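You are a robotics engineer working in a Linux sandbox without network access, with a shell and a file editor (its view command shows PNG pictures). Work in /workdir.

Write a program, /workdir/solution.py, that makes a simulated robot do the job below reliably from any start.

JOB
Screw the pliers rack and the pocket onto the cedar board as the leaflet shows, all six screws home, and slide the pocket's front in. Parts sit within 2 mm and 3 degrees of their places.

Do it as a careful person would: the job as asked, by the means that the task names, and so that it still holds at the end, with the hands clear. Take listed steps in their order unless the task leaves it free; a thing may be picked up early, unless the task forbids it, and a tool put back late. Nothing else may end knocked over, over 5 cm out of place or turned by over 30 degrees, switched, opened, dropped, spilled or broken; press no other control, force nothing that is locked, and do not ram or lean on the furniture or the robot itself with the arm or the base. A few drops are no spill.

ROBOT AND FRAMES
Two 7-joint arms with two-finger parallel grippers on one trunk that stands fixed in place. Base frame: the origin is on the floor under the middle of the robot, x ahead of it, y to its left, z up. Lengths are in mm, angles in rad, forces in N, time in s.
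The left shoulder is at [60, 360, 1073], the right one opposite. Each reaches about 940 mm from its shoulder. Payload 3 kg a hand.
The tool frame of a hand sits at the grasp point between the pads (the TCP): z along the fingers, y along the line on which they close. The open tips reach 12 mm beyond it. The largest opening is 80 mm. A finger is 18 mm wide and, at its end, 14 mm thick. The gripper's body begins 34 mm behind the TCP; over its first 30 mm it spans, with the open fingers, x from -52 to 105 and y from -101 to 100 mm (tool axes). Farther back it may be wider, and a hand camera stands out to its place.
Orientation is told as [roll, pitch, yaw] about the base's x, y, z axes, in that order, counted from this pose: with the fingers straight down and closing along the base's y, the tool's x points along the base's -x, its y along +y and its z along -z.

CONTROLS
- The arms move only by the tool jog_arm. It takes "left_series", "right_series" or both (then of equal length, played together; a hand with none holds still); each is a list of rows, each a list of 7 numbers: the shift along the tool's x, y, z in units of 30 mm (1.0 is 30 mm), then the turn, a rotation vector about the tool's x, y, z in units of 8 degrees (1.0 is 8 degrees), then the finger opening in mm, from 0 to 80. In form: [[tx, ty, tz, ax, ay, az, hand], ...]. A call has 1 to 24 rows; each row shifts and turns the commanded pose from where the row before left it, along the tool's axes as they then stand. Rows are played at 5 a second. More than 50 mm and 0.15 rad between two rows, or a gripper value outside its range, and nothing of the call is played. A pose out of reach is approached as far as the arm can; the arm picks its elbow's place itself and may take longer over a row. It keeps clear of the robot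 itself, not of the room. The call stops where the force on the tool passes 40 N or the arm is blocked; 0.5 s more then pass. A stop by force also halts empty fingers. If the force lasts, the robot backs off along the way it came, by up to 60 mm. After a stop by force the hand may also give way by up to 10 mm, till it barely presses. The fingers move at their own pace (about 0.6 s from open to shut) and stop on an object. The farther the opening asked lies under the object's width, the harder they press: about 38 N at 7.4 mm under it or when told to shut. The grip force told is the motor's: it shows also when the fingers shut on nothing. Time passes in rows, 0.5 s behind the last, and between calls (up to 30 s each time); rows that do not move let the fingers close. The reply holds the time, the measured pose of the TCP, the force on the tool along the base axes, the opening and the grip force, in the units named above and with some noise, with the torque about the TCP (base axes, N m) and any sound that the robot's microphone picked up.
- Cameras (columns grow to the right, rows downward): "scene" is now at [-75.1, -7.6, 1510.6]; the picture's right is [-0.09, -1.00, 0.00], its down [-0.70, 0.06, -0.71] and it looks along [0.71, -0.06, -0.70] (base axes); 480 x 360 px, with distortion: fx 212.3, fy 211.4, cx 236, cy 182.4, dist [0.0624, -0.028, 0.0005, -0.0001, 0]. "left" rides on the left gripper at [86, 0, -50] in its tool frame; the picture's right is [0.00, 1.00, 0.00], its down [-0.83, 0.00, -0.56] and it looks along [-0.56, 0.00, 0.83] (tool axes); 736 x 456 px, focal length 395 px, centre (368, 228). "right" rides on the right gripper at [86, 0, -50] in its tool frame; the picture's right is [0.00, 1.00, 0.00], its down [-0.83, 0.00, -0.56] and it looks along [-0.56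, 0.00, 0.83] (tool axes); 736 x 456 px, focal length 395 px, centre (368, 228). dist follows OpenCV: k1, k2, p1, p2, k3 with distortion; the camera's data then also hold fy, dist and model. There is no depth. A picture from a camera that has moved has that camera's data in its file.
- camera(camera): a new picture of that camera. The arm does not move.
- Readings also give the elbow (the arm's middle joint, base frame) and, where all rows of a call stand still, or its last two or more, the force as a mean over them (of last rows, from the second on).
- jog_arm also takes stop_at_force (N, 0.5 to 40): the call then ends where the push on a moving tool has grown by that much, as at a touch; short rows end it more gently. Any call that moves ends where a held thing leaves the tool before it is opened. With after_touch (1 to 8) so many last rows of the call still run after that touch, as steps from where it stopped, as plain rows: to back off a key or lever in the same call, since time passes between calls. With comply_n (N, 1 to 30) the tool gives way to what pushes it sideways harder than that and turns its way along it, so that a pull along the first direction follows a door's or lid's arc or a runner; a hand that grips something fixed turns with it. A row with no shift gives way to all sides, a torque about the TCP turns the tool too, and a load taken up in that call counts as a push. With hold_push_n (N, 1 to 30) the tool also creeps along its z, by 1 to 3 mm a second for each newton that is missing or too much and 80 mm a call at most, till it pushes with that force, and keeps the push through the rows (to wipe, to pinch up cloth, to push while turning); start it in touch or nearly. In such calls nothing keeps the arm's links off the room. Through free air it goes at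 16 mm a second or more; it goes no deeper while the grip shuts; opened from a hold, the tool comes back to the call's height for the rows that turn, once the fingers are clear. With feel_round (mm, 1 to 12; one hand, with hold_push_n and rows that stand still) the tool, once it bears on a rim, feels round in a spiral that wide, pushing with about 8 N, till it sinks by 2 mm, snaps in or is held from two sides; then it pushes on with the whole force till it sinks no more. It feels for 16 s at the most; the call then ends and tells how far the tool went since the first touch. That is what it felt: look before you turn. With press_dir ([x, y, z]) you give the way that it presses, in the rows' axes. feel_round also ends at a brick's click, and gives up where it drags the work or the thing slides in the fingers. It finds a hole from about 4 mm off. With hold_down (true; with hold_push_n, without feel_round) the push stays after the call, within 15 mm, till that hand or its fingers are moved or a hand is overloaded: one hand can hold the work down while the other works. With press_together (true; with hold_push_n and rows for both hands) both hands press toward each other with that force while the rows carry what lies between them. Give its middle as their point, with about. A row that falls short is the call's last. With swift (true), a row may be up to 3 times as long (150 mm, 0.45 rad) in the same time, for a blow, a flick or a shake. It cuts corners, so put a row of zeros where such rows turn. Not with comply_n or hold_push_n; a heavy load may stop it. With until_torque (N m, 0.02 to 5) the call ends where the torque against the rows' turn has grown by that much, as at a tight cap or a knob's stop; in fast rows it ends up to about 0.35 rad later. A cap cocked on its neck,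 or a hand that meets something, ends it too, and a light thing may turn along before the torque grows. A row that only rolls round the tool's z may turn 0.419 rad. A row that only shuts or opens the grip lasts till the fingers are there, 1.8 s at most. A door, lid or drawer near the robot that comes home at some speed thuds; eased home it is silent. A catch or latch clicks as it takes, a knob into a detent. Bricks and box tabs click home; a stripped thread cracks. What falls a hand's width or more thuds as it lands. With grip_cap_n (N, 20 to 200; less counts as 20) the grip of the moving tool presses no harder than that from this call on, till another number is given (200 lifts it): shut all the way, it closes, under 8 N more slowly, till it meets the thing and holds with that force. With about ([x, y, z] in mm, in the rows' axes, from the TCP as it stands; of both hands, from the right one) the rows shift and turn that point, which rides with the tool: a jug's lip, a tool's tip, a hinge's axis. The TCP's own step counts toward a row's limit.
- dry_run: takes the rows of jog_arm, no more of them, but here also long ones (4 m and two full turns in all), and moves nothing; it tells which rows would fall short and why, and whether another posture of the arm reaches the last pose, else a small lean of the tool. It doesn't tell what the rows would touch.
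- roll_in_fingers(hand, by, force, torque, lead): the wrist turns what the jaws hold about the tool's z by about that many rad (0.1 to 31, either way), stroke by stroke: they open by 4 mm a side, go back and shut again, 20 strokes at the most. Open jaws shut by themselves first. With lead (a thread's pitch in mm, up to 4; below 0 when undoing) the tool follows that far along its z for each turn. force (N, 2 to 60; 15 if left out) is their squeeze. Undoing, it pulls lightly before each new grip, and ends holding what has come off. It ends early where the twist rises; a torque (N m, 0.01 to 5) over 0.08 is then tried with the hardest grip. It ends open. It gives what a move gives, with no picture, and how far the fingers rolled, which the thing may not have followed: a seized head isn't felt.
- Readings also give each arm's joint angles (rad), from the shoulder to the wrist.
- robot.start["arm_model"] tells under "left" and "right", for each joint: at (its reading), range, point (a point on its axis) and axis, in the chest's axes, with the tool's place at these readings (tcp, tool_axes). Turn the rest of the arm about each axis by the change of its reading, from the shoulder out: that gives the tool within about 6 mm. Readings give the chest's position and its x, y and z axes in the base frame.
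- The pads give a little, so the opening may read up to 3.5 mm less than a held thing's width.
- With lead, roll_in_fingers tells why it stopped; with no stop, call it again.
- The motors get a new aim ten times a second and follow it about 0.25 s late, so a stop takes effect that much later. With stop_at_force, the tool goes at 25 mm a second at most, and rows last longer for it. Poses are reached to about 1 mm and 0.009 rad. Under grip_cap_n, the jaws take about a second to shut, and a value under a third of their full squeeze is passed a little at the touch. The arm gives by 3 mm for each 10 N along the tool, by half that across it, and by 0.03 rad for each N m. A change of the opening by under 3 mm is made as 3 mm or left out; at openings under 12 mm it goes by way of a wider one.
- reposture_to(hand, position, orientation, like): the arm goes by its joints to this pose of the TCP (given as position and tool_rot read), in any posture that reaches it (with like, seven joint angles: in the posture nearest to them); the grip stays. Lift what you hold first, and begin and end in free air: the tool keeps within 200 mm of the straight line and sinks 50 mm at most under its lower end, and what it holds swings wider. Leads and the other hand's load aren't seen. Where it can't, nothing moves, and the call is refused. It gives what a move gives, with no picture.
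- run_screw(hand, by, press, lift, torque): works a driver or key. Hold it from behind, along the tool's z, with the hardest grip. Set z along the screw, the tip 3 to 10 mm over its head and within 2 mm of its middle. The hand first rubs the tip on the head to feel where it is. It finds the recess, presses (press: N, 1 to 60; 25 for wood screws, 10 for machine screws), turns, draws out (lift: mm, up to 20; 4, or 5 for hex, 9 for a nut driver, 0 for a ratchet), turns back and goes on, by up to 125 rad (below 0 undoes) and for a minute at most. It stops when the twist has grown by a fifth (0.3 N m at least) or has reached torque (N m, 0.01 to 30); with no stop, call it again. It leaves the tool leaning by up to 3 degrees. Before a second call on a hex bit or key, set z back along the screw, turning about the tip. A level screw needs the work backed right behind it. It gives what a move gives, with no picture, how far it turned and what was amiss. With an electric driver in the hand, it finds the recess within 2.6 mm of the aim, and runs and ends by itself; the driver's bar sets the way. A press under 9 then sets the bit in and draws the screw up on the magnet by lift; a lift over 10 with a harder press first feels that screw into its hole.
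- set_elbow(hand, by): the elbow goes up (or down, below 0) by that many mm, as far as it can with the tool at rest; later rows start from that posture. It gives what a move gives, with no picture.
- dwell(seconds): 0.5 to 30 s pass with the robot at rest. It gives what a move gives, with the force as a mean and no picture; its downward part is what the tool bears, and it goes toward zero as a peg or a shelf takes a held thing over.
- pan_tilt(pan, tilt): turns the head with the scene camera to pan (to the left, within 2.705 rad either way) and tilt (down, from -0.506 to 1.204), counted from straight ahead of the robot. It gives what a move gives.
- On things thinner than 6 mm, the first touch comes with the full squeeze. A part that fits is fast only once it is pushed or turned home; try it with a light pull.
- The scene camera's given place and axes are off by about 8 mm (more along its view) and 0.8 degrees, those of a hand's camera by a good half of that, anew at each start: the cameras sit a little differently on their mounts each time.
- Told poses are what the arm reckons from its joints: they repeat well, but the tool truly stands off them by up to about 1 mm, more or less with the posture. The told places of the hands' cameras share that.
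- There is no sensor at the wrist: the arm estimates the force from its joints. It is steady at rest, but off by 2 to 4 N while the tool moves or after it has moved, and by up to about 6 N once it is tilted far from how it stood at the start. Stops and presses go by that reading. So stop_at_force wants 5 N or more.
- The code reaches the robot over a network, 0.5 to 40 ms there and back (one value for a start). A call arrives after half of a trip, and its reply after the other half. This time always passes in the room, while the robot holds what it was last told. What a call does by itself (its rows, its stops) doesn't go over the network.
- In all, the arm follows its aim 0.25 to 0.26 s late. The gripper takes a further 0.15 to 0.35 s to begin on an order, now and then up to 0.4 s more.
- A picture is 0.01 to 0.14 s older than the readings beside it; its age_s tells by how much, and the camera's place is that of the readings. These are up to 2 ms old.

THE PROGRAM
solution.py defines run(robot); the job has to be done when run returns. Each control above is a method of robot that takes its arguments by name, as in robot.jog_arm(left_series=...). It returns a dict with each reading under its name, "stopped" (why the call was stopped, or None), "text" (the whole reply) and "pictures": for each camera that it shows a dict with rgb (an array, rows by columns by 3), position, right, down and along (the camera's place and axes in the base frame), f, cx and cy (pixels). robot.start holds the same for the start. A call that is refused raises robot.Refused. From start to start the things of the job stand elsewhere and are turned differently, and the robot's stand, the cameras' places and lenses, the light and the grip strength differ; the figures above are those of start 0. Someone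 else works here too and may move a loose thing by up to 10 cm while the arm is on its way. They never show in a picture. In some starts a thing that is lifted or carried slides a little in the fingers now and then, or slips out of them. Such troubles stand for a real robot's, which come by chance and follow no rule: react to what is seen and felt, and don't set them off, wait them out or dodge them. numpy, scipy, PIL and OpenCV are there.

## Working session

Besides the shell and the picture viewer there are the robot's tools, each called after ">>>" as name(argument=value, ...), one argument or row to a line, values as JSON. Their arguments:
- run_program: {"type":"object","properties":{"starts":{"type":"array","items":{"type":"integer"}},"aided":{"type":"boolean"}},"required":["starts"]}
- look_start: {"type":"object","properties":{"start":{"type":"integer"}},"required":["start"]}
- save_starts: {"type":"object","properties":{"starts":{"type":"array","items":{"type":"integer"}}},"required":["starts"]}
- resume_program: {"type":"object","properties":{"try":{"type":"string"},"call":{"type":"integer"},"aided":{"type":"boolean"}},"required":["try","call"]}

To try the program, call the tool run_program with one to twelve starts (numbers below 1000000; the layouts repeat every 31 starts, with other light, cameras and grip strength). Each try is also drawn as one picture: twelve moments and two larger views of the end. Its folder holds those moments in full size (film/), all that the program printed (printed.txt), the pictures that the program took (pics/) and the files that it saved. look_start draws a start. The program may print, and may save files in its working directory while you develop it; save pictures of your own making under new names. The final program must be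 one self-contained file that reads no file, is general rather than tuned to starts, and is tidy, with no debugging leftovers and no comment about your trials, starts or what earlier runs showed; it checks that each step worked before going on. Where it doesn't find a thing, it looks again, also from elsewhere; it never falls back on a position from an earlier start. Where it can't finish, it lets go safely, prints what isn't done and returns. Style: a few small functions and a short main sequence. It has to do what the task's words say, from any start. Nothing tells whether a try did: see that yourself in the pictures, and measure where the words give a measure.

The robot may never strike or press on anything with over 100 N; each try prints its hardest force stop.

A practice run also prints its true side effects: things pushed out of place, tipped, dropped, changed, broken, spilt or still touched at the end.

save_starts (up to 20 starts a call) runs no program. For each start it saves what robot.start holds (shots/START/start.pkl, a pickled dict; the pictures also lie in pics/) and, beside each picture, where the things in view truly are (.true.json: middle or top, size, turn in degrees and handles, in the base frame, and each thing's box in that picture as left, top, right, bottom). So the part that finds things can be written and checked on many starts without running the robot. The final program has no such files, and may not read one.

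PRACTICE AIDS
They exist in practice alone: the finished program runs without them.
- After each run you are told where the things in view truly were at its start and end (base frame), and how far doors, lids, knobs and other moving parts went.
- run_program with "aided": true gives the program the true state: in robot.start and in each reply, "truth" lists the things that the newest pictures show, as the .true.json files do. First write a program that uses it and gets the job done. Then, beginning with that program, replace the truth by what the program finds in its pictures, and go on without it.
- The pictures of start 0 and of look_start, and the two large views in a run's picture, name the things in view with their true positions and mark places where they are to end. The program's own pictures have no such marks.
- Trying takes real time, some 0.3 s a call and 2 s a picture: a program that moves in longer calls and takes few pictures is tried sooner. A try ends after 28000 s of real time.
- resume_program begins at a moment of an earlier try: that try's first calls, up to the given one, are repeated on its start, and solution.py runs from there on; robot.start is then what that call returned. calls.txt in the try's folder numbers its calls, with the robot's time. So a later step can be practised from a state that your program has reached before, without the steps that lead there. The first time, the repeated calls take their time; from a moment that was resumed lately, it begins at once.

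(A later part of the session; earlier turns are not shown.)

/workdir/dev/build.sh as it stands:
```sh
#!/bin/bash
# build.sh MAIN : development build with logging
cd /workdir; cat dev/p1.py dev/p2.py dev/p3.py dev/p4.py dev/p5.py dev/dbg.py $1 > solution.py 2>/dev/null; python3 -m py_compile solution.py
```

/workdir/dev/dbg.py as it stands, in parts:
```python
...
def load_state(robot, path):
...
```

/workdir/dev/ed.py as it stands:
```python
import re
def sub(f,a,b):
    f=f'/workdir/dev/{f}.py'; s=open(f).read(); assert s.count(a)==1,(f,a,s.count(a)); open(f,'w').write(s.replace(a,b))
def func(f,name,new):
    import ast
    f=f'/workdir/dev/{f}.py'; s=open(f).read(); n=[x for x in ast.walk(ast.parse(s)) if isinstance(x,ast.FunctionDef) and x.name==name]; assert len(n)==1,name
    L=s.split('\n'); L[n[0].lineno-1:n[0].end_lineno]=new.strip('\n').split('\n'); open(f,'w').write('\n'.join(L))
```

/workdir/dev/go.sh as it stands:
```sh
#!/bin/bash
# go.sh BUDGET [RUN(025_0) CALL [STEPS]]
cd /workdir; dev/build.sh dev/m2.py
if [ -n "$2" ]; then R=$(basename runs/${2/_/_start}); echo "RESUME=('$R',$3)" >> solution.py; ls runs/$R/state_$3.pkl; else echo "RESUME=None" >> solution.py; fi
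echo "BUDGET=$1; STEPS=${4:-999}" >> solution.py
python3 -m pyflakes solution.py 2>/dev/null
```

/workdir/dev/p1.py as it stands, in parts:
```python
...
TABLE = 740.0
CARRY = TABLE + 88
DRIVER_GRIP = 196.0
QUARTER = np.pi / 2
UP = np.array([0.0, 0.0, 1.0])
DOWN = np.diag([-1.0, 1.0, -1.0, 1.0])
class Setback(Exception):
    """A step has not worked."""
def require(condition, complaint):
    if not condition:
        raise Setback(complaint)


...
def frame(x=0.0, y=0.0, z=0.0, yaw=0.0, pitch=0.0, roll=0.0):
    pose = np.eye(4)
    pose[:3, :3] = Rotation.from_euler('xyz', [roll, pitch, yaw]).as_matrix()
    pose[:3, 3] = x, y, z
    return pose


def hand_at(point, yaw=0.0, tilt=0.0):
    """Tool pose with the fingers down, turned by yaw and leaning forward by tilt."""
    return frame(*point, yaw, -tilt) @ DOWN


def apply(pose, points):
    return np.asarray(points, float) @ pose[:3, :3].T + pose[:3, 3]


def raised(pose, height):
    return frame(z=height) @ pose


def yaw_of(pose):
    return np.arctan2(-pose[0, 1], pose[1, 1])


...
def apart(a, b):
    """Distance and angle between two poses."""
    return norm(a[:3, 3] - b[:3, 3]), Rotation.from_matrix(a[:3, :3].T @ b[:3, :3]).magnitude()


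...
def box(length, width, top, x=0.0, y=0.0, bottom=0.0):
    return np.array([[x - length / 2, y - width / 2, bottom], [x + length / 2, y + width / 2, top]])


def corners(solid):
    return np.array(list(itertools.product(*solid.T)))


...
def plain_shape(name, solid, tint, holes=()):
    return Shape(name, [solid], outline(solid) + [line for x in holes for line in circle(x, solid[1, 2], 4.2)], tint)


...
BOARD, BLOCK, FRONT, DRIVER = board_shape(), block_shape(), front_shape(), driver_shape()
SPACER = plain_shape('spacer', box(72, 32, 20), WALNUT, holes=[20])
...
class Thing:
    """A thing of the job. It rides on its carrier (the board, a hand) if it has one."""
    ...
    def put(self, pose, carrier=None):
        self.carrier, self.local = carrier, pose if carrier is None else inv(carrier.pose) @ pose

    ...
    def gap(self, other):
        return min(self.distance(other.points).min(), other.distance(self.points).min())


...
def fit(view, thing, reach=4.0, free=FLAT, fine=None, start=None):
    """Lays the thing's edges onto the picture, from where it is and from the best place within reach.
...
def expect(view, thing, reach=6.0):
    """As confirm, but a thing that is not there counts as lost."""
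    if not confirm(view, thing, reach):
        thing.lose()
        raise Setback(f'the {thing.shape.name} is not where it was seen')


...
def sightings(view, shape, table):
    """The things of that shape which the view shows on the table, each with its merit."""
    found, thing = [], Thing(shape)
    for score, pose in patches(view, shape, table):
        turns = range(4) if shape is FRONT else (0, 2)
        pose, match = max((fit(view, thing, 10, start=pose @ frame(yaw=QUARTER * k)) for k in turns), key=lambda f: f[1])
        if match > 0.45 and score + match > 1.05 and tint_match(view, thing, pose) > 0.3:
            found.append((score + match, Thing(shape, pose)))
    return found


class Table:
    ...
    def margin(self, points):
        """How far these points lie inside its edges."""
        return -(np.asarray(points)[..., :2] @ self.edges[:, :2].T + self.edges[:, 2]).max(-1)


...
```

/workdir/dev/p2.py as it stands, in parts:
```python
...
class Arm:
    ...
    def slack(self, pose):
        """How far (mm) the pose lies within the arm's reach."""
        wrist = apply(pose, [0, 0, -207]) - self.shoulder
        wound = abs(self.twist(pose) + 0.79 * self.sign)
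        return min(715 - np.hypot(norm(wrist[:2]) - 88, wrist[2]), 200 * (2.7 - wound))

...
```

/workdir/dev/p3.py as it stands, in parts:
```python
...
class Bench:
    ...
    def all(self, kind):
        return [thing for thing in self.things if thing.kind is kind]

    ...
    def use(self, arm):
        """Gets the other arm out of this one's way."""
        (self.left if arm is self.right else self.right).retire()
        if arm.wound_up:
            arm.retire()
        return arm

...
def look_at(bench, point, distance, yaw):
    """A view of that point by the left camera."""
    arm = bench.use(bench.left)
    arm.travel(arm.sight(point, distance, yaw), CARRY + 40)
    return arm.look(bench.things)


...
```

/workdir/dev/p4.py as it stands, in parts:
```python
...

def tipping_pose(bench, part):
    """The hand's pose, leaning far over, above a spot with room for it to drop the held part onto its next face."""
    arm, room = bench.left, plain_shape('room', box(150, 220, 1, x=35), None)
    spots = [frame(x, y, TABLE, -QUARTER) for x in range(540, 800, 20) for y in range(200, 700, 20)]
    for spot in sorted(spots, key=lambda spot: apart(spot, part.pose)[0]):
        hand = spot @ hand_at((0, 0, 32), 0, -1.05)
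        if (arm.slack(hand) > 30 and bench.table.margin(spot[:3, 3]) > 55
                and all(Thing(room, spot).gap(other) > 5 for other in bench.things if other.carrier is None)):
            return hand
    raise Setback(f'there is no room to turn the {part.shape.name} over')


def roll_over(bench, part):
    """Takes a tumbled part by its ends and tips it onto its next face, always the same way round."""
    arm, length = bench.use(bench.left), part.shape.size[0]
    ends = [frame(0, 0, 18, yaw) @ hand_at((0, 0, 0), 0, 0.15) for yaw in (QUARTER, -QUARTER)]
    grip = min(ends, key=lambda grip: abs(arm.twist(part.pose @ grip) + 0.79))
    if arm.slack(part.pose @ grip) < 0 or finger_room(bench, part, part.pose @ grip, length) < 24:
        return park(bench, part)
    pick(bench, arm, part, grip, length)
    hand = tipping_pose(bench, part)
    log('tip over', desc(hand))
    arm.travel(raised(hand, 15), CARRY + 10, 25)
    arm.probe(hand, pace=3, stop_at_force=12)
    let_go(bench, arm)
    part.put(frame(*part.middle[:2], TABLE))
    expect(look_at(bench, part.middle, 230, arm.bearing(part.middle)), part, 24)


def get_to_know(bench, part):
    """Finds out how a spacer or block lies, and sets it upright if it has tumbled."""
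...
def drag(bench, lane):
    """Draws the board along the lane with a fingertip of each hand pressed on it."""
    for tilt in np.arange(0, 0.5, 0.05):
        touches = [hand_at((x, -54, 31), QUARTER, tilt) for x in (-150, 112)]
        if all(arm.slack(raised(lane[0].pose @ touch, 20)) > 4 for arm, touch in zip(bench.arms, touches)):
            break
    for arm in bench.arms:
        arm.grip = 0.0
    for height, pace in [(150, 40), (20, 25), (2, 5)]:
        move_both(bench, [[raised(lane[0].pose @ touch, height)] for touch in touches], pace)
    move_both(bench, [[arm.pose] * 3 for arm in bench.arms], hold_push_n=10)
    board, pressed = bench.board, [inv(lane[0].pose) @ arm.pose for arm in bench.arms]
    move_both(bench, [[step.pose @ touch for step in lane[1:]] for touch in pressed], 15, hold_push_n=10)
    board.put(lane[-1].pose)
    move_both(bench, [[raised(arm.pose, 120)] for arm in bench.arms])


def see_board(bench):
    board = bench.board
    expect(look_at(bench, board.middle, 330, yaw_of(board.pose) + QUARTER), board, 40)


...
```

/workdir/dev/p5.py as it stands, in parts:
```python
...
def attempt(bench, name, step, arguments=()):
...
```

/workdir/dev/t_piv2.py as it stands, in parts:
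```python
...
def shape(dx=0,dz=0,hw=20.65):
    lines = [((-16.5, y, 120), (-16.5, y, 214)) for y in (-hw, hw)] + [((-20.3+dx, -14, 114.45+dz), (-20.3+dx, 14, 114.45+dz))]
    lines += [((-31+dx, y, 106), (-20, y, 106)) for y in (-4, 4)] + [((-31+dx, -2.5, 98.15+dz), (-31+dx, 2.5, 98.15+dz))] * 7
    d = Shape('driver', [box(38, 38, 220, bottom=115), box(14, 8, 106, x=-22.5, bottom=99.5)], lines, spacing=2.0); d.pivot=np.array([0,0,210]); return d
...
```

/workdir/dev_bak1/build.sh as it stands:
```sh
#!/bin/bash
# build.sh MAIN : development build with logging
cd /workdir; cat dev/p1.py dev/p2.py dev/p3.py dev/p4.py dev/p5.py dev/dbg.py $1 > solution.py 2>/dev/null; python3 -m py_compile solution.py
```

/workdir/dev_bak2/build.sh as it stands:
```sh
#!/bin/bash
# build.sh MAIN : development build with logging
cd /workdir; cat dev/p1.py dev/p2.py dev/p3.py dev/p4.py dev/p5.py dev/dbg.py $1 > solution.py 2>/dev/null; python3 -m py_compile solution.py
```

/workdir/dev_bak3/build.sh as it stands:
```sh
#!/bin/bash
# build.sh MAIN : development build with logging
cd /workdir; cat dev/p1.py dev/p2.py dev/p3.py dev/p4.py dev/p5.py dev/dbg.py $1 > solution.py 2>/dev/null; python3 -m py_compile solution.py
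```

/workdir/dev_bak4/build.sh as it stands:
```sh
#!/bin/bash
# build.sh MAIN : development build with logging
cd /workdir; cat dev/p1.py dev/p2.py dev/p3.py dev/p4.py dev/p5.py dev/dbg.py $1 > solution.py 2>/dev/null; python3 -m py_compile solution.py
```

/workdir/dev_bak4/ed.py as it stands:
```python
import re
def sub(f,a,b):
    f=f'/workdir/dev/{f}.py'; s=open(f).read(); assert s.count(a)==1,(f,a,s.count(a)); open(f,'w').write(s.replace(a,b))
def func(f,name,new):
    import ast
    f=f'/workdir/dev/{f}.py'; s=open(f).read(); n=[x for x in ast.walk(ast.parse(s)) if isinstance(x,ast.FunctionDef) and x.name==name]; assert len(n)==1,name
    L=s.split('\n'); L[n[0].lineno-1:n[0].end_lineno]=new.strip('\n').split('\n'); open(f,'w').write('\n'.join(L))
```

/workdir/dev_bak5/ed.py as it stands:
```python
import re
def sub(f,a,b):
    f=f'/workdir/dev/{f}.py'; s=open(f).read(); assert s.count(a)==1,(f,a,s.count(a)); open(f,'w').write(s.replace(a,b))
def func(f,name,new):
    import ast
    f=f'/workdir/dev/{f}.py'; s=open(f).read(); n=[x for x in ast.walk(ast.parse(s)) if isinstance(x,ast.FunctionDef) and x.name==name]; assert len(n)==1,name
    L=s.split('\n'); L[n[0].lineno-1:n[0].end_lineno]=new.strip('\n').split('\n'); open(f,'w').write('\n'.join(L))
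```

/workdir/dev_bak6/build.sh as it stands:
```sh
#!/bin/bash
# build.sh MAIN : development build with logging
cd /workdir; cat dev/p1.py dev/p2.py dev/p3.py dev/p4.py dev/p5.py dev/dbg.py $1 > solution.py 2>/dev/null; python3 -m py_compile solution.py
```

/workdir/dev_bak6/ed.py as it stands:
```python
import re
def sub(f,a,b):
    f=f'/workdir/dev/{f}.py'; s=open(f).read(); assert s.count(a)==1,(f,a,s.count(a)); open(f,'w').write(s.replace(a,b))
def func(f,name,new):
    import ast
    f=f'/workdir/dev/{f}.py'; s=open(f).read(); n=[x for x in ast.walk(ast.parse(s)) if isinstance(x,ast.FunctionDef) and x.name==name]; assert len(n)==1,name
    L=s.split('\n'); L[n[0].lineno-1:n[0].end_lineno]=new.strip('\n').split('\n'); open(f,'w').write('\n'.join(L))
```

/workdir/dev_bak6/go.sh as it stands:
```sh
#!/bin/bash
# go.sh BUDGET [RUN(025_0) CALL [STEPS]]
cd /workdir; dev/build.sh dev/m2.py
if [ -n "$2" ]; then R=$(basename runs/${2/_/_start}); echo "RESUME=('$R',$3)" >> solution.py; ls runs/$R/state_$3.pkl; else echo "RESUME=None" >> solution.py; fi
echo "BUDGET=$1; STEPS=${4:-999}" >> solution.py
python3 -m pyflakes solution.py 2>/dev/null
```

>>> resume_program(
  try="043_start164",
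  call=86,
)

```text
start 164: the program ran to its end; ended at 1092 s after 578 calls; force stops 0; side effects: none; picture: runs/044_start164/film.png
truly, at the start (base frame, mm): cedar board middle [839.0, -46.0, 749.0], turned -90.0 degrees; walnut spacer middle [727.0, 211.0, 750.0], turned 172.0 degrees; walnut spacer middle [633.0, 189.0, 750.0], turned -149.0 degrees; pliers bar middle [652.0, -31.0, 747.0], turned -92.0 degrees; grooved cherry block middle [848.0, 201.0, 750.0], turned -167.0 degrees; grooved cherry block middle [848.0, 259.0, 750.0], turned 2.0 degrees; pocket front middle [823.0, 360.0, 750.0], turned 68.0 degrees; wood screw middle [669.0, -216.0, 761.0], turned -121.0 degrees; wood screw middle [653.0, -241.0, 761.0], turned -121.0 degrees; wood screw middle [638.0, -267.0, 761.0], turned -121.0 degrees; wood screw middle [694.0, -231.0, 761.0], turned -121.0 degrees; wood screw middle [679.0, -257.0, 761.0], turned -121.0 degrees; wood screw middle [663.0, -283.0, 761.0], turned -121.0 degrees; screw stand middle [666.0, -249.0, 754.0], turned -121.0 degrees; electric cross screwdriver middle [917.0, -309.0, 899.0], turned -80.0 degrees; electric cross screwdriver shaft middle [918.0, -309.0, 795.0], turned to 0.0 degrees (shut 0.0, open 360.0)
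truly, at the end (base frame, mm): cedar board middle [677.0, 29.0, 749.0], turned -90.0 degrees; walnut spacer middle [678.0, 174.0, 766.0], turned 179.0 degrees; walnut spacer middle [677.0, 34.0, 766.0], turned 179.0 degrees; pliers bar middle [658.0, 105.0, 783.0], turned 90.0 degrees; grooved cherry block middle [677.0, -37.0, 766.0], turned 179.0 degrees; grooved cherry block middle [676.0, -117.0, 766.0], turned -2.0 degrees; pocket front middle [681.0, -77.0, 775.0], turned -90.0 degrees; wood screw middle [676.0, -37.0, 760.0], turned 138.0 degrees; wood screw middle [676.0, -117.0, 760.0], turned 163.0 degrees; screw stand middle [661.0, -250.0, 754.0], turned -120.0 degrees; electric cross screwdriver middle [915.0, -310.0, 899.0], turned -80.0 degrees; cross screwdriver middle [932.0, -391.0, 841.0], turned -80.0 degrees; way bar (green end pushed in: it drives in; red: o middle [912.0, -310.0, 848.0], slid to 5.0 (shut -5.0, open 5.0)
truly, parts that move: electric cross screwdriver shaft turns from 0 (shut) to 360 (open) degrees: 0 at the start, -14296.8 to 0 on the way, -14296.8 at the end; way bar (green end pushed in: it drives in; red: o slides from -5 (shut) to 5 (open) mm: 5 at the start, 5 to 5 on the way, 5 at the end
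Trying to get ready: the board is not where it was seen.
Trying to get ready: the board is not where it was seen.
Trying to place the left block: the grooved block is not where it was seen.
Trying to place the left block: the grooved block is not where it was seen.
```

```bash
cd /workdir; python3 dev/sum.py 044_164 | cut -c1-250; grep -n "SIDEWAYS\|^marks\|^tip over\|PRINT\|^found\|^put down\|^lane" runs/044_start164/trace.txt | cut -c1-150;  grep -B4 "PRINT.*board" runs/044_start164/trace.txt | cut -c1-170; grep -A9 "^tip over" runs/044_start164/trace.txt | cut -c1-220
```

```text
##### 044_start164
86 get ready: park !!the board is not where it was seen.
128 get ready: !!the board is not where it was seen.
138 get ready:
179 place left spacer: M[0.7 0.31 0.93]
199 screw left spacer: tilt0.36 P[1.1 -0.1 1.5] C[1.8 -0.3 3.6] <rests -0.4,-0.4>18.6 5.7 <15 1.4,0.6>4. <19 1.1,0.7>0.9 <29 1.2,0.5>-3.8 -3.9 =[-0.85]
237 place right spacer: M[0.78 0.43 0.96]
260 screw right spacer: P[1.3 -0.1 1.6] <rests 0.6,0.2>17.2 5.8 <15 1.3,0.3>4. 1.9 <19 1.4,0.3>-0.5 <29 1.2,0.4>-3.4 -3.4 =[-0.13]
288 place bar: M[0.89 0.79 0.98]
306 start bar: P[1.2 0.1 1.3] C[0.8 -0.4 3.6] <rests 1.4,0.1>16.9 11.4 <15 1.2,0.6>10. 8.
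330 screw bar: P[1.7 -0.4 1.7] <rests 1.6,0.9>17.1 11.7 <15 0.8,0.5>10.5 9.2 <19 0.5,0.6>6.7 5. 3.6 2.6 1.9 1.4 0.6 0.1 <29 0.8,0.7>-2.8 -3.6 -3.8 =[-0.26]
365 screw bar: <rests 1.6,0.7>17.6 7.8 <15 0.6,0.7>7.6 <19 0.4,0.5>5.8 4. 2.6 1.9 1.6 1.5 <29 0.4,0.6>-1.5 -3.6 -3.6 =[-0.04]
387 place left block: !!the grooved block is not where it was seen.
406 get ready:
412 place left block: !!the grooved block is not where it was seen.
449 get ready:
455 place left block: M[0.98 0.37 0.92] M[0.7 0.46 0.89]
500 screw left block: P[2. -0.3 3.4] <rests 1.,0.2>17.1 5.9 <15 0.7,0.6>4.4 2.4 <19 0.9,0.5>-0.1 <29 1.,0.8>-3.6 -3.6 =[-0.05]
527 place right block: park M[0.44 0.47 0.93]
561 screw right block: P[2.4 -0.3 3.5] <rests 0.8,0.6>17.1 5.9 <15 0.1,0.6>4.6 2.9 <19 0.5,0.6>0.2 <29 0.5,0.3>-3.3 -3.3 =[0.23]
590 put driver back:
602 fetch front: M[0.62 1.35 0.93]
622 set front into grooves: A[46.4,0.6,0.1] A[40.3,-0.6,-0.1]
646 push front home: A[30.6,-0.7,0.3] A[15.0,-0.3,0.1] A[0.4,-0.2,0.1] A[0.3,0.2,-0.1] !!front in [-0.1, 1.7, -1.4, 1.29, 1.55, 0.32] 0.8969072164948454
659 clear hands:
17:found grooved block [805.5, 225.7, 740.0, -15.57] 1.58 SIDEWAYS
18:lane [837.0, -44.5, 741.0, -89.76, 0.0, 0.0] [670.0, 30.0, 741.0, -90.0, 0.0, 0.0] 17.906499161361694
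28:confirm grooved block [793.9, 219.0, 740.0, -15.52] [6.95 0.   0.97 0.52] SIDEWAYS
32:confirm grooved block [792.3, 218.8, 740.0, -15.97] [1.61 0.01 0.97 0.5 ] SIDEWAYS
41:put down grooved block [640.0, 360.0, 740.0, -179.87, 0.0, 0.0]
64:PRINT Trying to get ready: the board is not where it was seen.
80:confirm grooved block [638.3, 359.0, 740.0, -179.29] [2.02 0.01 0.99 0.75] SIDEWAYS
82:found board [733.9, 62.4, 740.0, -89.62] 1.07 
83:found grooved block [901.9, 215.6, 740.0, -2.6] 1.69 
84:lane [733.9, 62.4, 740.0, -89.62, 0.0, 0.0] [670.0, 30.0, 740.0, -90.0, 0.0, 0.0] 18.145262580002623
89:PRINT Trying to get ready: the board is not where it was seen.
104:confirm grooved block [638.1, 359.5, 740.0, -179.77] [0.53 0.01 0.95 0.59] SIDEWAYS
106:found board [734.3, 11.2, 740.0, -89.6] 1.73 
107:lane [734.3, 11.2, 740.0, -89.6, 0.0, 0.0] [670.0, 30.0, 740.0, -90.0, 0.0, 0.0] 18.145262580002623
122:lane [686.6, 29.1, 740.7, -88.06, 0.0, 0.0] [670.0, 30.0, 740.7, -90.0, 0.0, 0.0] 17.97565120934985
136:lane [681.9, 28.9, 740.8, -88.65, 0.0, 0.0] [670.0, 30.0, 740.8, -90.0, 0.0, 0.0] 17.96121975119661
155:marks spacer [0.118 0.012] [0. 0.]
159:marks spacer [0.121 0.012] [0. 0.]
569:confirm grooved block [638.6, 358.5, 740.0, -179.7] [1.08 0.   0.97 0.53] SIDEWAYS
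572:confirm grooved block [638.1, 359.5, 740.0, -179.78] [1.12 0.   0.97 0.57] SIDEWAYS
573:marks grooved block [0. 0.] [0.082 0.045]
576:confirm grooved block [638.2, 357.6, 740.0, -179.64] [1.94 0.   0.98 0.43] SIDEWAYS
585:tip over [640.0, 360.0, 772.0, 90.0, -60.16, 180.0]
593:PRINT Trying to place the left block: the grooved block is not where it was seen.
605:found grooved block [638.6, 325.7, 740.0, -179.26] 1.76 SIDEWAYS
611:confirm grooved block [639.1, 325.5, 740.0, -179.22] [0.49 0.   1.   0.82] SIDEWAYS
614:confirm grooved block [638.6, 326.3, 740.0, -179.28] [0.96 0.   1.   0.93] SIDEWAYS
615:marks grooved block [0. 0.] [0.078 0.05 ]
618:confirm grooved block [638.7, 324.7, 740.0, -179.29] [1.63 0.   1.   0.63] SIDEWAYS
627:tip over [640.0, 340.0, 772.0, 90.0, -60.16, 180.0]
634:confirm grooved block [625.4, 311.9, 740.0, 1.88] [3.598e+01 3.000e-02 6.100e-01 5.500e-01] SIDEWAYS
637:confirm grooved block [638.0, 312.1, 740.0, 2.05] [12.58  0.    0.97  0.56] SIDEWAYS
640:confirm grooved block [637.5, 313.0, 740.0, 1.86] [1.06 0.   0.96 0.58] SIDEWAYS
641:marks grooved block [0. 0.] [0.047 0.072]
644:confirm grooved block [637.5, 311.0, 740.0, 2.03] [2.02 0.   0.96 0.39] SIDEWAYS
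653:tip over [640.0, 340.0, 772.0, 90.0, -60.16, 180.0]
661:PRINT Trying to place the left block: the grooved block is not where it was seen.
673:found grooved block [642.1, 296.3, 740.0, -1.7] 1.76 
683:marks grooved block [0.178 0.178] [0.022 0.154]
690:marks grooved block [0.187 0.187] [0.016 0.098]
823:put down grooved block [800.0, 260.0, 740.0, -179.85, 0.0, 0.0]
  #126 jog_arm {'right': 14} t=210.7 | [560.3, -451.0, 1078.9] [-0.002, 0.0, 0.004] F[0.6, 1.9, 1.4] T[-0.01, 0.03, 0.0] o0.0 g31.6 J[-0.0, -0.1, -0.2, 2.2, -0.0, 1.1, -0
  #127 jog_arm {'left': 8} t=212.8 | [575.3, 30.5, 968.6] [-0.002, -0.002, 0.004] F[-0.9, -0.1, 0.4] T[0.19, 0.03, -0.11] o0.0 g31.6 J[0.4, 0.3, 0.2, 1.9, -0.1, 0.9, 0.6]
  #128 camera {'camera': 'left'} t=None
confirm board [626.5, 10.9, 741.0, -90.06] [47.5   0.    0.32  0.13] 
PRINT Trying to get ready: the board is not where it was seen.
--
  #136 jog_arm {'right': 6} t=226.2 | [560.3, -450.6, 1080.5] [0.002, 0.0, 0.005] F[0.0, 0.6, 0.2] T[-0.1, 0.1, -0.14] o10.0 g0.0 J[-0.0, -0.1, -0.2, 2.2, -0.0, 1.1, -0.2
  #137 jog_arm {'left': 11} t=229.0 | [637.7, 62.3, 966.6] [0.005, -0.002, 0.005] F[-0.5, -2.1, 0.6] T[0.41, 0.0, -0.17] o10.0 g0.1 J[0.4, 0.4, 0.1, 1.8, -0.1, 1.0, 0.5] 
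  #138 camera {'camera': 'left'} t=None
confirm board [733.3, 91.2, 740.8, -89.64] [28.81  0.    0.52  0.64] 
PRINT Trying to get ready: the board is not where it was seen.
tip over [640.0, 360.0, 772.0, 90.0, -60.16, 180.0]
  #401 jog_arm {'left': 16} t=659.1 | [640.2, 360.2, 786.9] [-0.005, 1.049, -1.574] F[1.0, -2.3, -1.9] T[0.4, 0.1, 0.28] o56.0 g40.9 J[0.3, 0.8, -0.0, 1.8, -1.0, 1.2, -0.6] left joints allow a turn about the tool's z of:
  #402 jog_arm {'left': 6, 'stop_at_force': 12} t=660.8 | [640.9, 359.8, 772.3] [-0.005, 1.049, -1.573] F[2.7, -1.5, 0.2] T[0.22, 0.24, 0.55] o56.0 g40.5 J[0.3, 0.8, -0.0, 1.8, -1.0, 1.2, -0.6] left joints allow a turn a
  #403 jog_arm {'left': 3} t=662.1 | [640.9, 359.8, 772.3] [-0.005, 1.049, -1.574] F[2.5, -1.5, 0.3] T[0.22, 0.22, 0.53] o65.0 g0.0 J[0.3, 0.8, -0.0, 1.8, -1.0, 1.2, -0.6] left joints allow a turn about the tool's z of: 
  #404 jog_arm {'left': 5} t=663.7 | [640.7, 360.3, 822.3] [-0.005, 1.049, -1.574] F[1.0, -0.9, -1.5] T[0.21, -0.05, 0.31] o65.0 g0.0 J[0.3, 0.7, -0.0, 1.8, -1.0, 1.3, -0.6] left joints allow a turn about the tool's z of
  #405 jog_arm {'left': 19} t=668.0 | [601.1, 363.4, 888.4] [0.005, 0.0, 0.009] F[3.0, -0.9, -1.0] T[0.25, 0.16, 0.08] o65.0 g0.1 J[0.0, 0.3, -0.0, 2.3, -0.0, 0.6, 0.0] left joints allow a turn about the tool's z of: [4.
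  #406 camera {'camera': 'left'} t=None
confirm grooved block [642.0, 348.0, 740.0, 1.08] [15.76  0.02  0.29  0.02] 
PRINT Trying to place the left block: the grooved block is not where it was seen.
STATE 406
--
tip over [640.0, 340.0, 772.0, 90.0, -60.16, 180.0]
  #426 jog_arm {'left': 16} t=700.8 | [639.8, 340.5, 786.5] [0.002, 1.044, -1.572] F[1.3, -2.5, -0.9] T[0.44, -0.05, 0.25] o56.0 g40.4 J[0.4, 0.8, -0.1, 1.8, -1.0, 1.2, -0.6] left joints allow a turn about the tool's z o
  #427 jog_arm {'left': 6, 'stop_at_force': 12} t=702.5 | [639.9, 339.9, 772.2] [0.002, 1.053, -1.572] F[0.3, -3.9, -1.1] T[0.39, 0.0, 0.18] o56.0 g41.2 J[0.4, 0.8, -0.1, 1.8, -1.0, 1.2, -0.6] left joints allow a turn ab
  #428 jog_arm {'left': 3} t=704.0 | [640.0, 339.8, 772.2] [0.002, 1.053, -1.564] F[0.2, -3.8, -1.3] T[0.52, 0.12, 0.1] o65.0 g0.0 J[0.4, 0.8, -0.1, 1.8, -1.0, 1.2, -0.6] left joints allow a turn about the tool's z of: [
  #429 jog_arm {'left': 5} t=705.6 | [639.8, 339.9, 822.6] [0.002, 1.053, -1.564] F[0.3, -1.1, -0.7] T[0.34, -0.18, 0.22] o65.0 g0.1 J[0.4, 0.7, -0.2, 1.8, -0.9, 1.2, -0.6] left joints allow a turn about the tool's z of:
  #430 jog_arm {'left': 19} t=709.9 | [600.6, 346.8, 888.0] [0.0, 0.0, -0.03] F[0.8, -2.5, 0.7] T[0.39, 0.14, -0.06] o65.0 g0.0 J[0.1, 0.3, -0.1, 2.3, 0.0, 0.6, -0.0] left joints allow a turn about the tool's z of: [4.36
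  #431 camera {'camera': 'left'} t=None
confirm grooved block [625.4, 311.9, 740.0, 1.88] [3.598e+01 3.000e-02 6.100e-01 5.500e-01] SIDEWAYS
  #432 jog_arm {'left': 9} t=712.4 | [599.8, 332.1, 852.0] [-0.001, -0.148, -0.665] F[-0.7, -0.9, 1.6] T[0.24, -0.05, 0.06] o65.0 g0.0 J[-0.0, 0.3, 0.1, 2.3, 0.2, 0.4, -0.8] left joints allow a turn about the tool's z of
  #433 camera {'camera': 'left'} t=None
--
tip over [640.0, 340.0, 772.0, 90.0, -60.16, 180.0]
  #444 jog_arm {'left': 16} t=733.0 | [639.7, 340.6, 787.2] [-0.002, 1.051, -1.565] F[2.1, -2.4, -1.7] T[0.65, -0.08, 0.31] o56.0 g40.6 J[0.4, 0.8, -0.2, 1.8, -0.9, 1.2, -0.6] left joints allow a turn about the tool's z 
  #445 jog_arm {'left': 7, 'stop_at_force': 12} t=734.9 | [640.5, 340.4, 772.2] [-0.004, 1.051, -1.574] F[1.7, -3.1, -0.4] T[0.62, 0.08, 0.32] o56.0 g40.5 J[0.4, 0.8, -0.2, 1.8, -0.9, 1.2, -0.6] left joints allow a turn 
  #446 jog_arm {'left': 3} t=736.5 | [640.6, 340.3, 772.2] [-0.004, 1.051, -1.574] F[1.6, -3.1, -0.1] T[0.6, 0.08, 0.32] o65.0 g0.0 J[0.4, 0.8, -0.2, 1.8, -0.9, 1.2, -0.6] left joints allow a turn about the tool's z of: 
  #447 jog_arm {'left': 5} t=738.0 | [640.5, 340.8, 821.7] [-0.004, 1.051, -1.574] F[1.3, -2.6, -1.7] T[0.59, -0.17, 0.44] o65.0 g0.0 J[0.5, 0.7, -0.2, 1.8, -0.9, 1.2, -0.6] left joints allow a turn about the tool's z of
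  #448 jog_arm {'left': 19} t=742.3 | [601.2, 347.0, 888.0] [-0.005, -0.005, -0.024] F[0.1, -0.3, 0.9] T[0.08, 0.14, -0.02] o65.0 g0.1 J[0.2, 0.3, -0.1, 2.3, 0.1, 0.6, -0.1] left joints allow a turn about the tool's z of
  #449 camera {'camera': 'left'} t=None
confirm grooved block [643.0, 322.3, 740.0, -2.25] [23.07  0.04  0.3   0.  ] 
PRINT Trying to place the left block: the grooved block is not where it was seen.
STATE 449
```

```bash
cd /workdir; for n in "board" "tool block" "screw stand" "pliers bar" "pocket front" spacer "grooved block"; do echo -n "$n: "; grep -h "^found $n" runs/03[3-9]*/trace.txt runs/04*/trace.txt | sed 's/.*\] //' | awk '{print $1}' | sort -n | head -12 | tr '\n' ' '; echo; done
cd dev; cat > /tmp/e3.py <<'E'
import sys; sys.path.insert(0,'/workdir/dev')
from ed import *
func('p4','tipping_pose','''
def tipping_pose(bench, part):
    """A pose with room around it at which the hand, leaning over, has the held part on an edge and past its balance."""
    arm, room = bench.left, plain_shape('room', box(150, 220, 1, x=35), None)
    leaning = hand_at((0, 0, 0), 0, -np.arctan2(*part.shape.size[1:]) - 0.05)
    lowest = apply(leaning, [GRIPPER_EDGE, *apply(part.local, corners(part.shape.bounds))])[:, 2].min()
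    spots = [frame(x, y, TABLE, -QUARTER) for x in range(540, 800, 20) for y in range(200, 700, 20)]
    for spot in sorted(spots, key=lambda spot: apart(spot, part.pose)[0]):
        hand = raised(spot @ leaning, 1 - lowest)
        if (arm.slack(hand) > 30 and bench.table.margin(spot[:3, 3]) > 55
                and all(Thing(room, spot).gap(other) > 5 for other in bench.things if other.carrier is None)):
            return hand
    raise Setback(f'there is no room to turn the {part.shape.name} over')
''')
sub('p1',"DRIVER_GRIP = 196.0\n","DRIVER_GRIP = 196.0\nGRIPPER_EDGE = (-54.0, 0.0, -33.0)\n")
sub('p4',"""    arm, length = bench.use(bench.left), part.shape.size[0]
    ends = [frame(0, 0, 18, yaw) @""","""    arm, (length, _, height) = bench.use(bench.left), part.shape.size
    ends = [frame(0, 0, height + 1, yaw) @""")
func('p4','see_board','''
def see_board(bench, lane):
    """Finds the board at the end of the lane, or wherever along it it has stayed."""
    board = bench.board
    view = look_at(bench, lane[-1].middle, 330, yaw_of(lane[-1].pose) + QUARTER)
    board.put(max((fit(view, board, 25, start=step.pose) for step in lane), key=lambda found: found[1])[0])
    expect(view, board)
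''')
sub('p4',"""        see_board(bench)
        require(apart""","""        see_board(bench, lane[:1])
        require(apart""")
sub('p4',"""        see_board(bench)
        if board_slack""","""        see_board(bench, lane)
        if board_slack""")
sub('p4',"""    board, pressed = bench.board, [inv(lane[0].pose) @ arm.pose for arm in bench.arms]""","""    pressed = [inv(lane[0].pose) @ arm.pose for arm in bench.arms]""")
sub('p4',"""    board.put(lane[-1].pose)
""","""    bench.board.put(lane[-1].pose)
""")
sub('p1',"if match > 0.45 and score + match > 1.05 and","if match > 0.45 and score + match > (1.25 if shape is BOARD else 1.05) and")
E
python3 /tmp/e3.py; cd ..; dev/go.sh 6 044_164 387 1
```

```text
board: 1.07 1.43 1.45 1.47 1.48 1.49 1.51 1.54 1.54 1.55 1.55 1.58 
tool block: 1.18 1.22 1.33 1.34 1.35 1.37 1.4 1.41 1.42 1.43 1.45 1.5 
screw stand: 1.59 1.61 1.64 1.68 1.68 1.7 1.71 1.73 1.73 1.73 1.75 1.76 
pliers bar: 1.52 1.61 1.62 1.62 1.62 1.65 1.66 1.67 1.68 1.69 1.7 1.7 
pocket front: 1.27 1.37 1.37 1.46 1.46 1.51 1.58 1.58 1.58 1.59 1.6 1.64 
spacer: 1.65 1.65 1.66 1.67 1.69 1.69 1.7 1.7 1.7 1.71 1.72 1.72 
grooved block: 1.07 1.07 1.12 1.15 1.21 1.3 1.31 1.32 1.33 1.34 1.34 1.35 
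runs/044_start164/state_387.pkl
```

```bash
cd /workdir; cat > dev/m3.py <<'E'


def run(robot):
    bench = load_state(robot, '/workdir/runs/044_start164/state_179.pkl')
    def cycle(bench, part):
        part.last_seen, part.known = part.middle, False
        if part.shape is part.kind:
            for _ in range(2):
                before = part.pose
                roll_over(bench, part)
                if part.shape is not part.kind: break
        get_to_know(bench, part)
    for part in [bench.all(SPACER)[0], [b for b in bench.all(BLOCK) if b.shape is not BLOCK][0], bench.all(SPACER)[1], [b for b in bench.all(BLOCK) if b.shape is BLOCK][0]]:
        if not attempt(bench, 'cycle', cycle, (part,)):
            attempt(bench, 'get ready', get_ready)
E
dev/build.sh dev/m3.py
```

```text
(no output)
```

>>> resume_program(
  try="044_start164",
  call=179,
)

```text
start 164: the program ran to its end; ended at 436 s after 86 calls; force stops 1, the hardest at 40 N; side effects: hb cheek1 on the floor; picture: runs/045_start164/film.png
truly, at the start (base frame, mm): cedar board middle [839.0, -46.0, 749.0], turned -90.0 degrees; walnut spacer middle [727.0, 211.0, 750.0], turned 172.0 degrees; walnut spacer middle [633.0, 189.0, 750.0], turned -149.0 degrees; pliers bar middle [652.0, -31.0, 747.0], turned -92.0 degrees; grooved cherry block middle [848.0, 201.0, 750.0], turned -167.0 degrees; grooved cherry block middle [848.0, 259.0, 750.0], turned 2.0 degrees; pocket front middle [823.0, 360.0, 750.0], turned 68.0 degrees; wood screw middle [669.0, -216.0, 761.0], turned -121.0 degrees; wood screw middle [653.0, -241.0, 761.0], turned -121.0 degrees; wood screw middle [638.0, -267.0, 761.0], turned -121.0 degrees; wood screw middle [694.0, -231.0,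 761.0], turned -121.0 degrees; wood screw middle [679.0, -257.0, 761.0], turned -121.0 degrees; wood screw middle [663.0, -283.0, 761.0], turned -121.0 degrees; screw stand middle [666.0, -249.0, 754.0], turned -121.0 degrees; electric cross screwdriver middle [917.0, -309.0, 899.0], turned -80.0 degrees; electric cross screwdriver shaft middle [918.0, -309.0, 795.0], turned to 0.0 degrees (shut 0.0, open 360.0)
truly, at the end (base frame, mm): cedar board middle [663.0, 19.0, 749.0], turned -101.0 degrees; walnut spacer middle [740.0, 258.0, 750.0], turned -179.0 degrees; walnut spacer middle [654.0, 303.0, 750.0], turned 159.0 degrees; pliers bar middle [720.0, 420.0, 747.0], turned -90.0 degrees; grooved cherry block middle [602.0, 279.0, 10.0], turned -57.0 degrees; grooved cherry block middle [619.0, 400.0, 750.0], turned 89.0 degrees; pocket front middle [823.0, 360.0, 750.0], turned 68.0 degrees; wood screw middle [669.0, -216.0, 761.0], turned -121.0 degrees; wood screw middle [653.0, -241.0, 761.0], turned -121.0 degrees; wood screw middle [638.0, -267.0, 761.0], turned -121.0 degrees; wood screw middle [694.0, -231.0, 761.0], turned -121.0 degrees; wood screw middle [679.0, -257.0, 761.0], turned -121.0 degrees; wood screw middle [663.0, -283.0, 761.0], turned -121.0 degrees; screw stand middle [666.0, -249.0, 754.0], turned -121.0 degrees; electric cross screwdriver middle [917.0, -309.0, 899.0], turned -80.0 degrees; cross screwdriver middle [932.0, -391.0, 841.0], turned -80.0 degrees
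truly, parts that move: electric cross screwdriver shaft turns from 0 (shut) to 360 (open) degrees: 0 at the start, 0 to 0 on the way, 0 at the end; way bar (green end pushed in: it drives in; red: o slides from -5 (shut) to 5 (open) mm: 5 at the start, 5 to 5 on the way, 5 at the end
Trying to cycle: the left hand was stopped (stopped in row 5 (left hand): the held thing left the tool; the commanded pose is now the measured one).
Trying to cycle: the grooved block cannot be reached.
Trying to cycle: the left hand was stopped (stopped in row 6 (left hand): the held thing left the tool; the commanded pose is now the measured one).
Trying to cycle: there is no room to turn the grooved block over.
```

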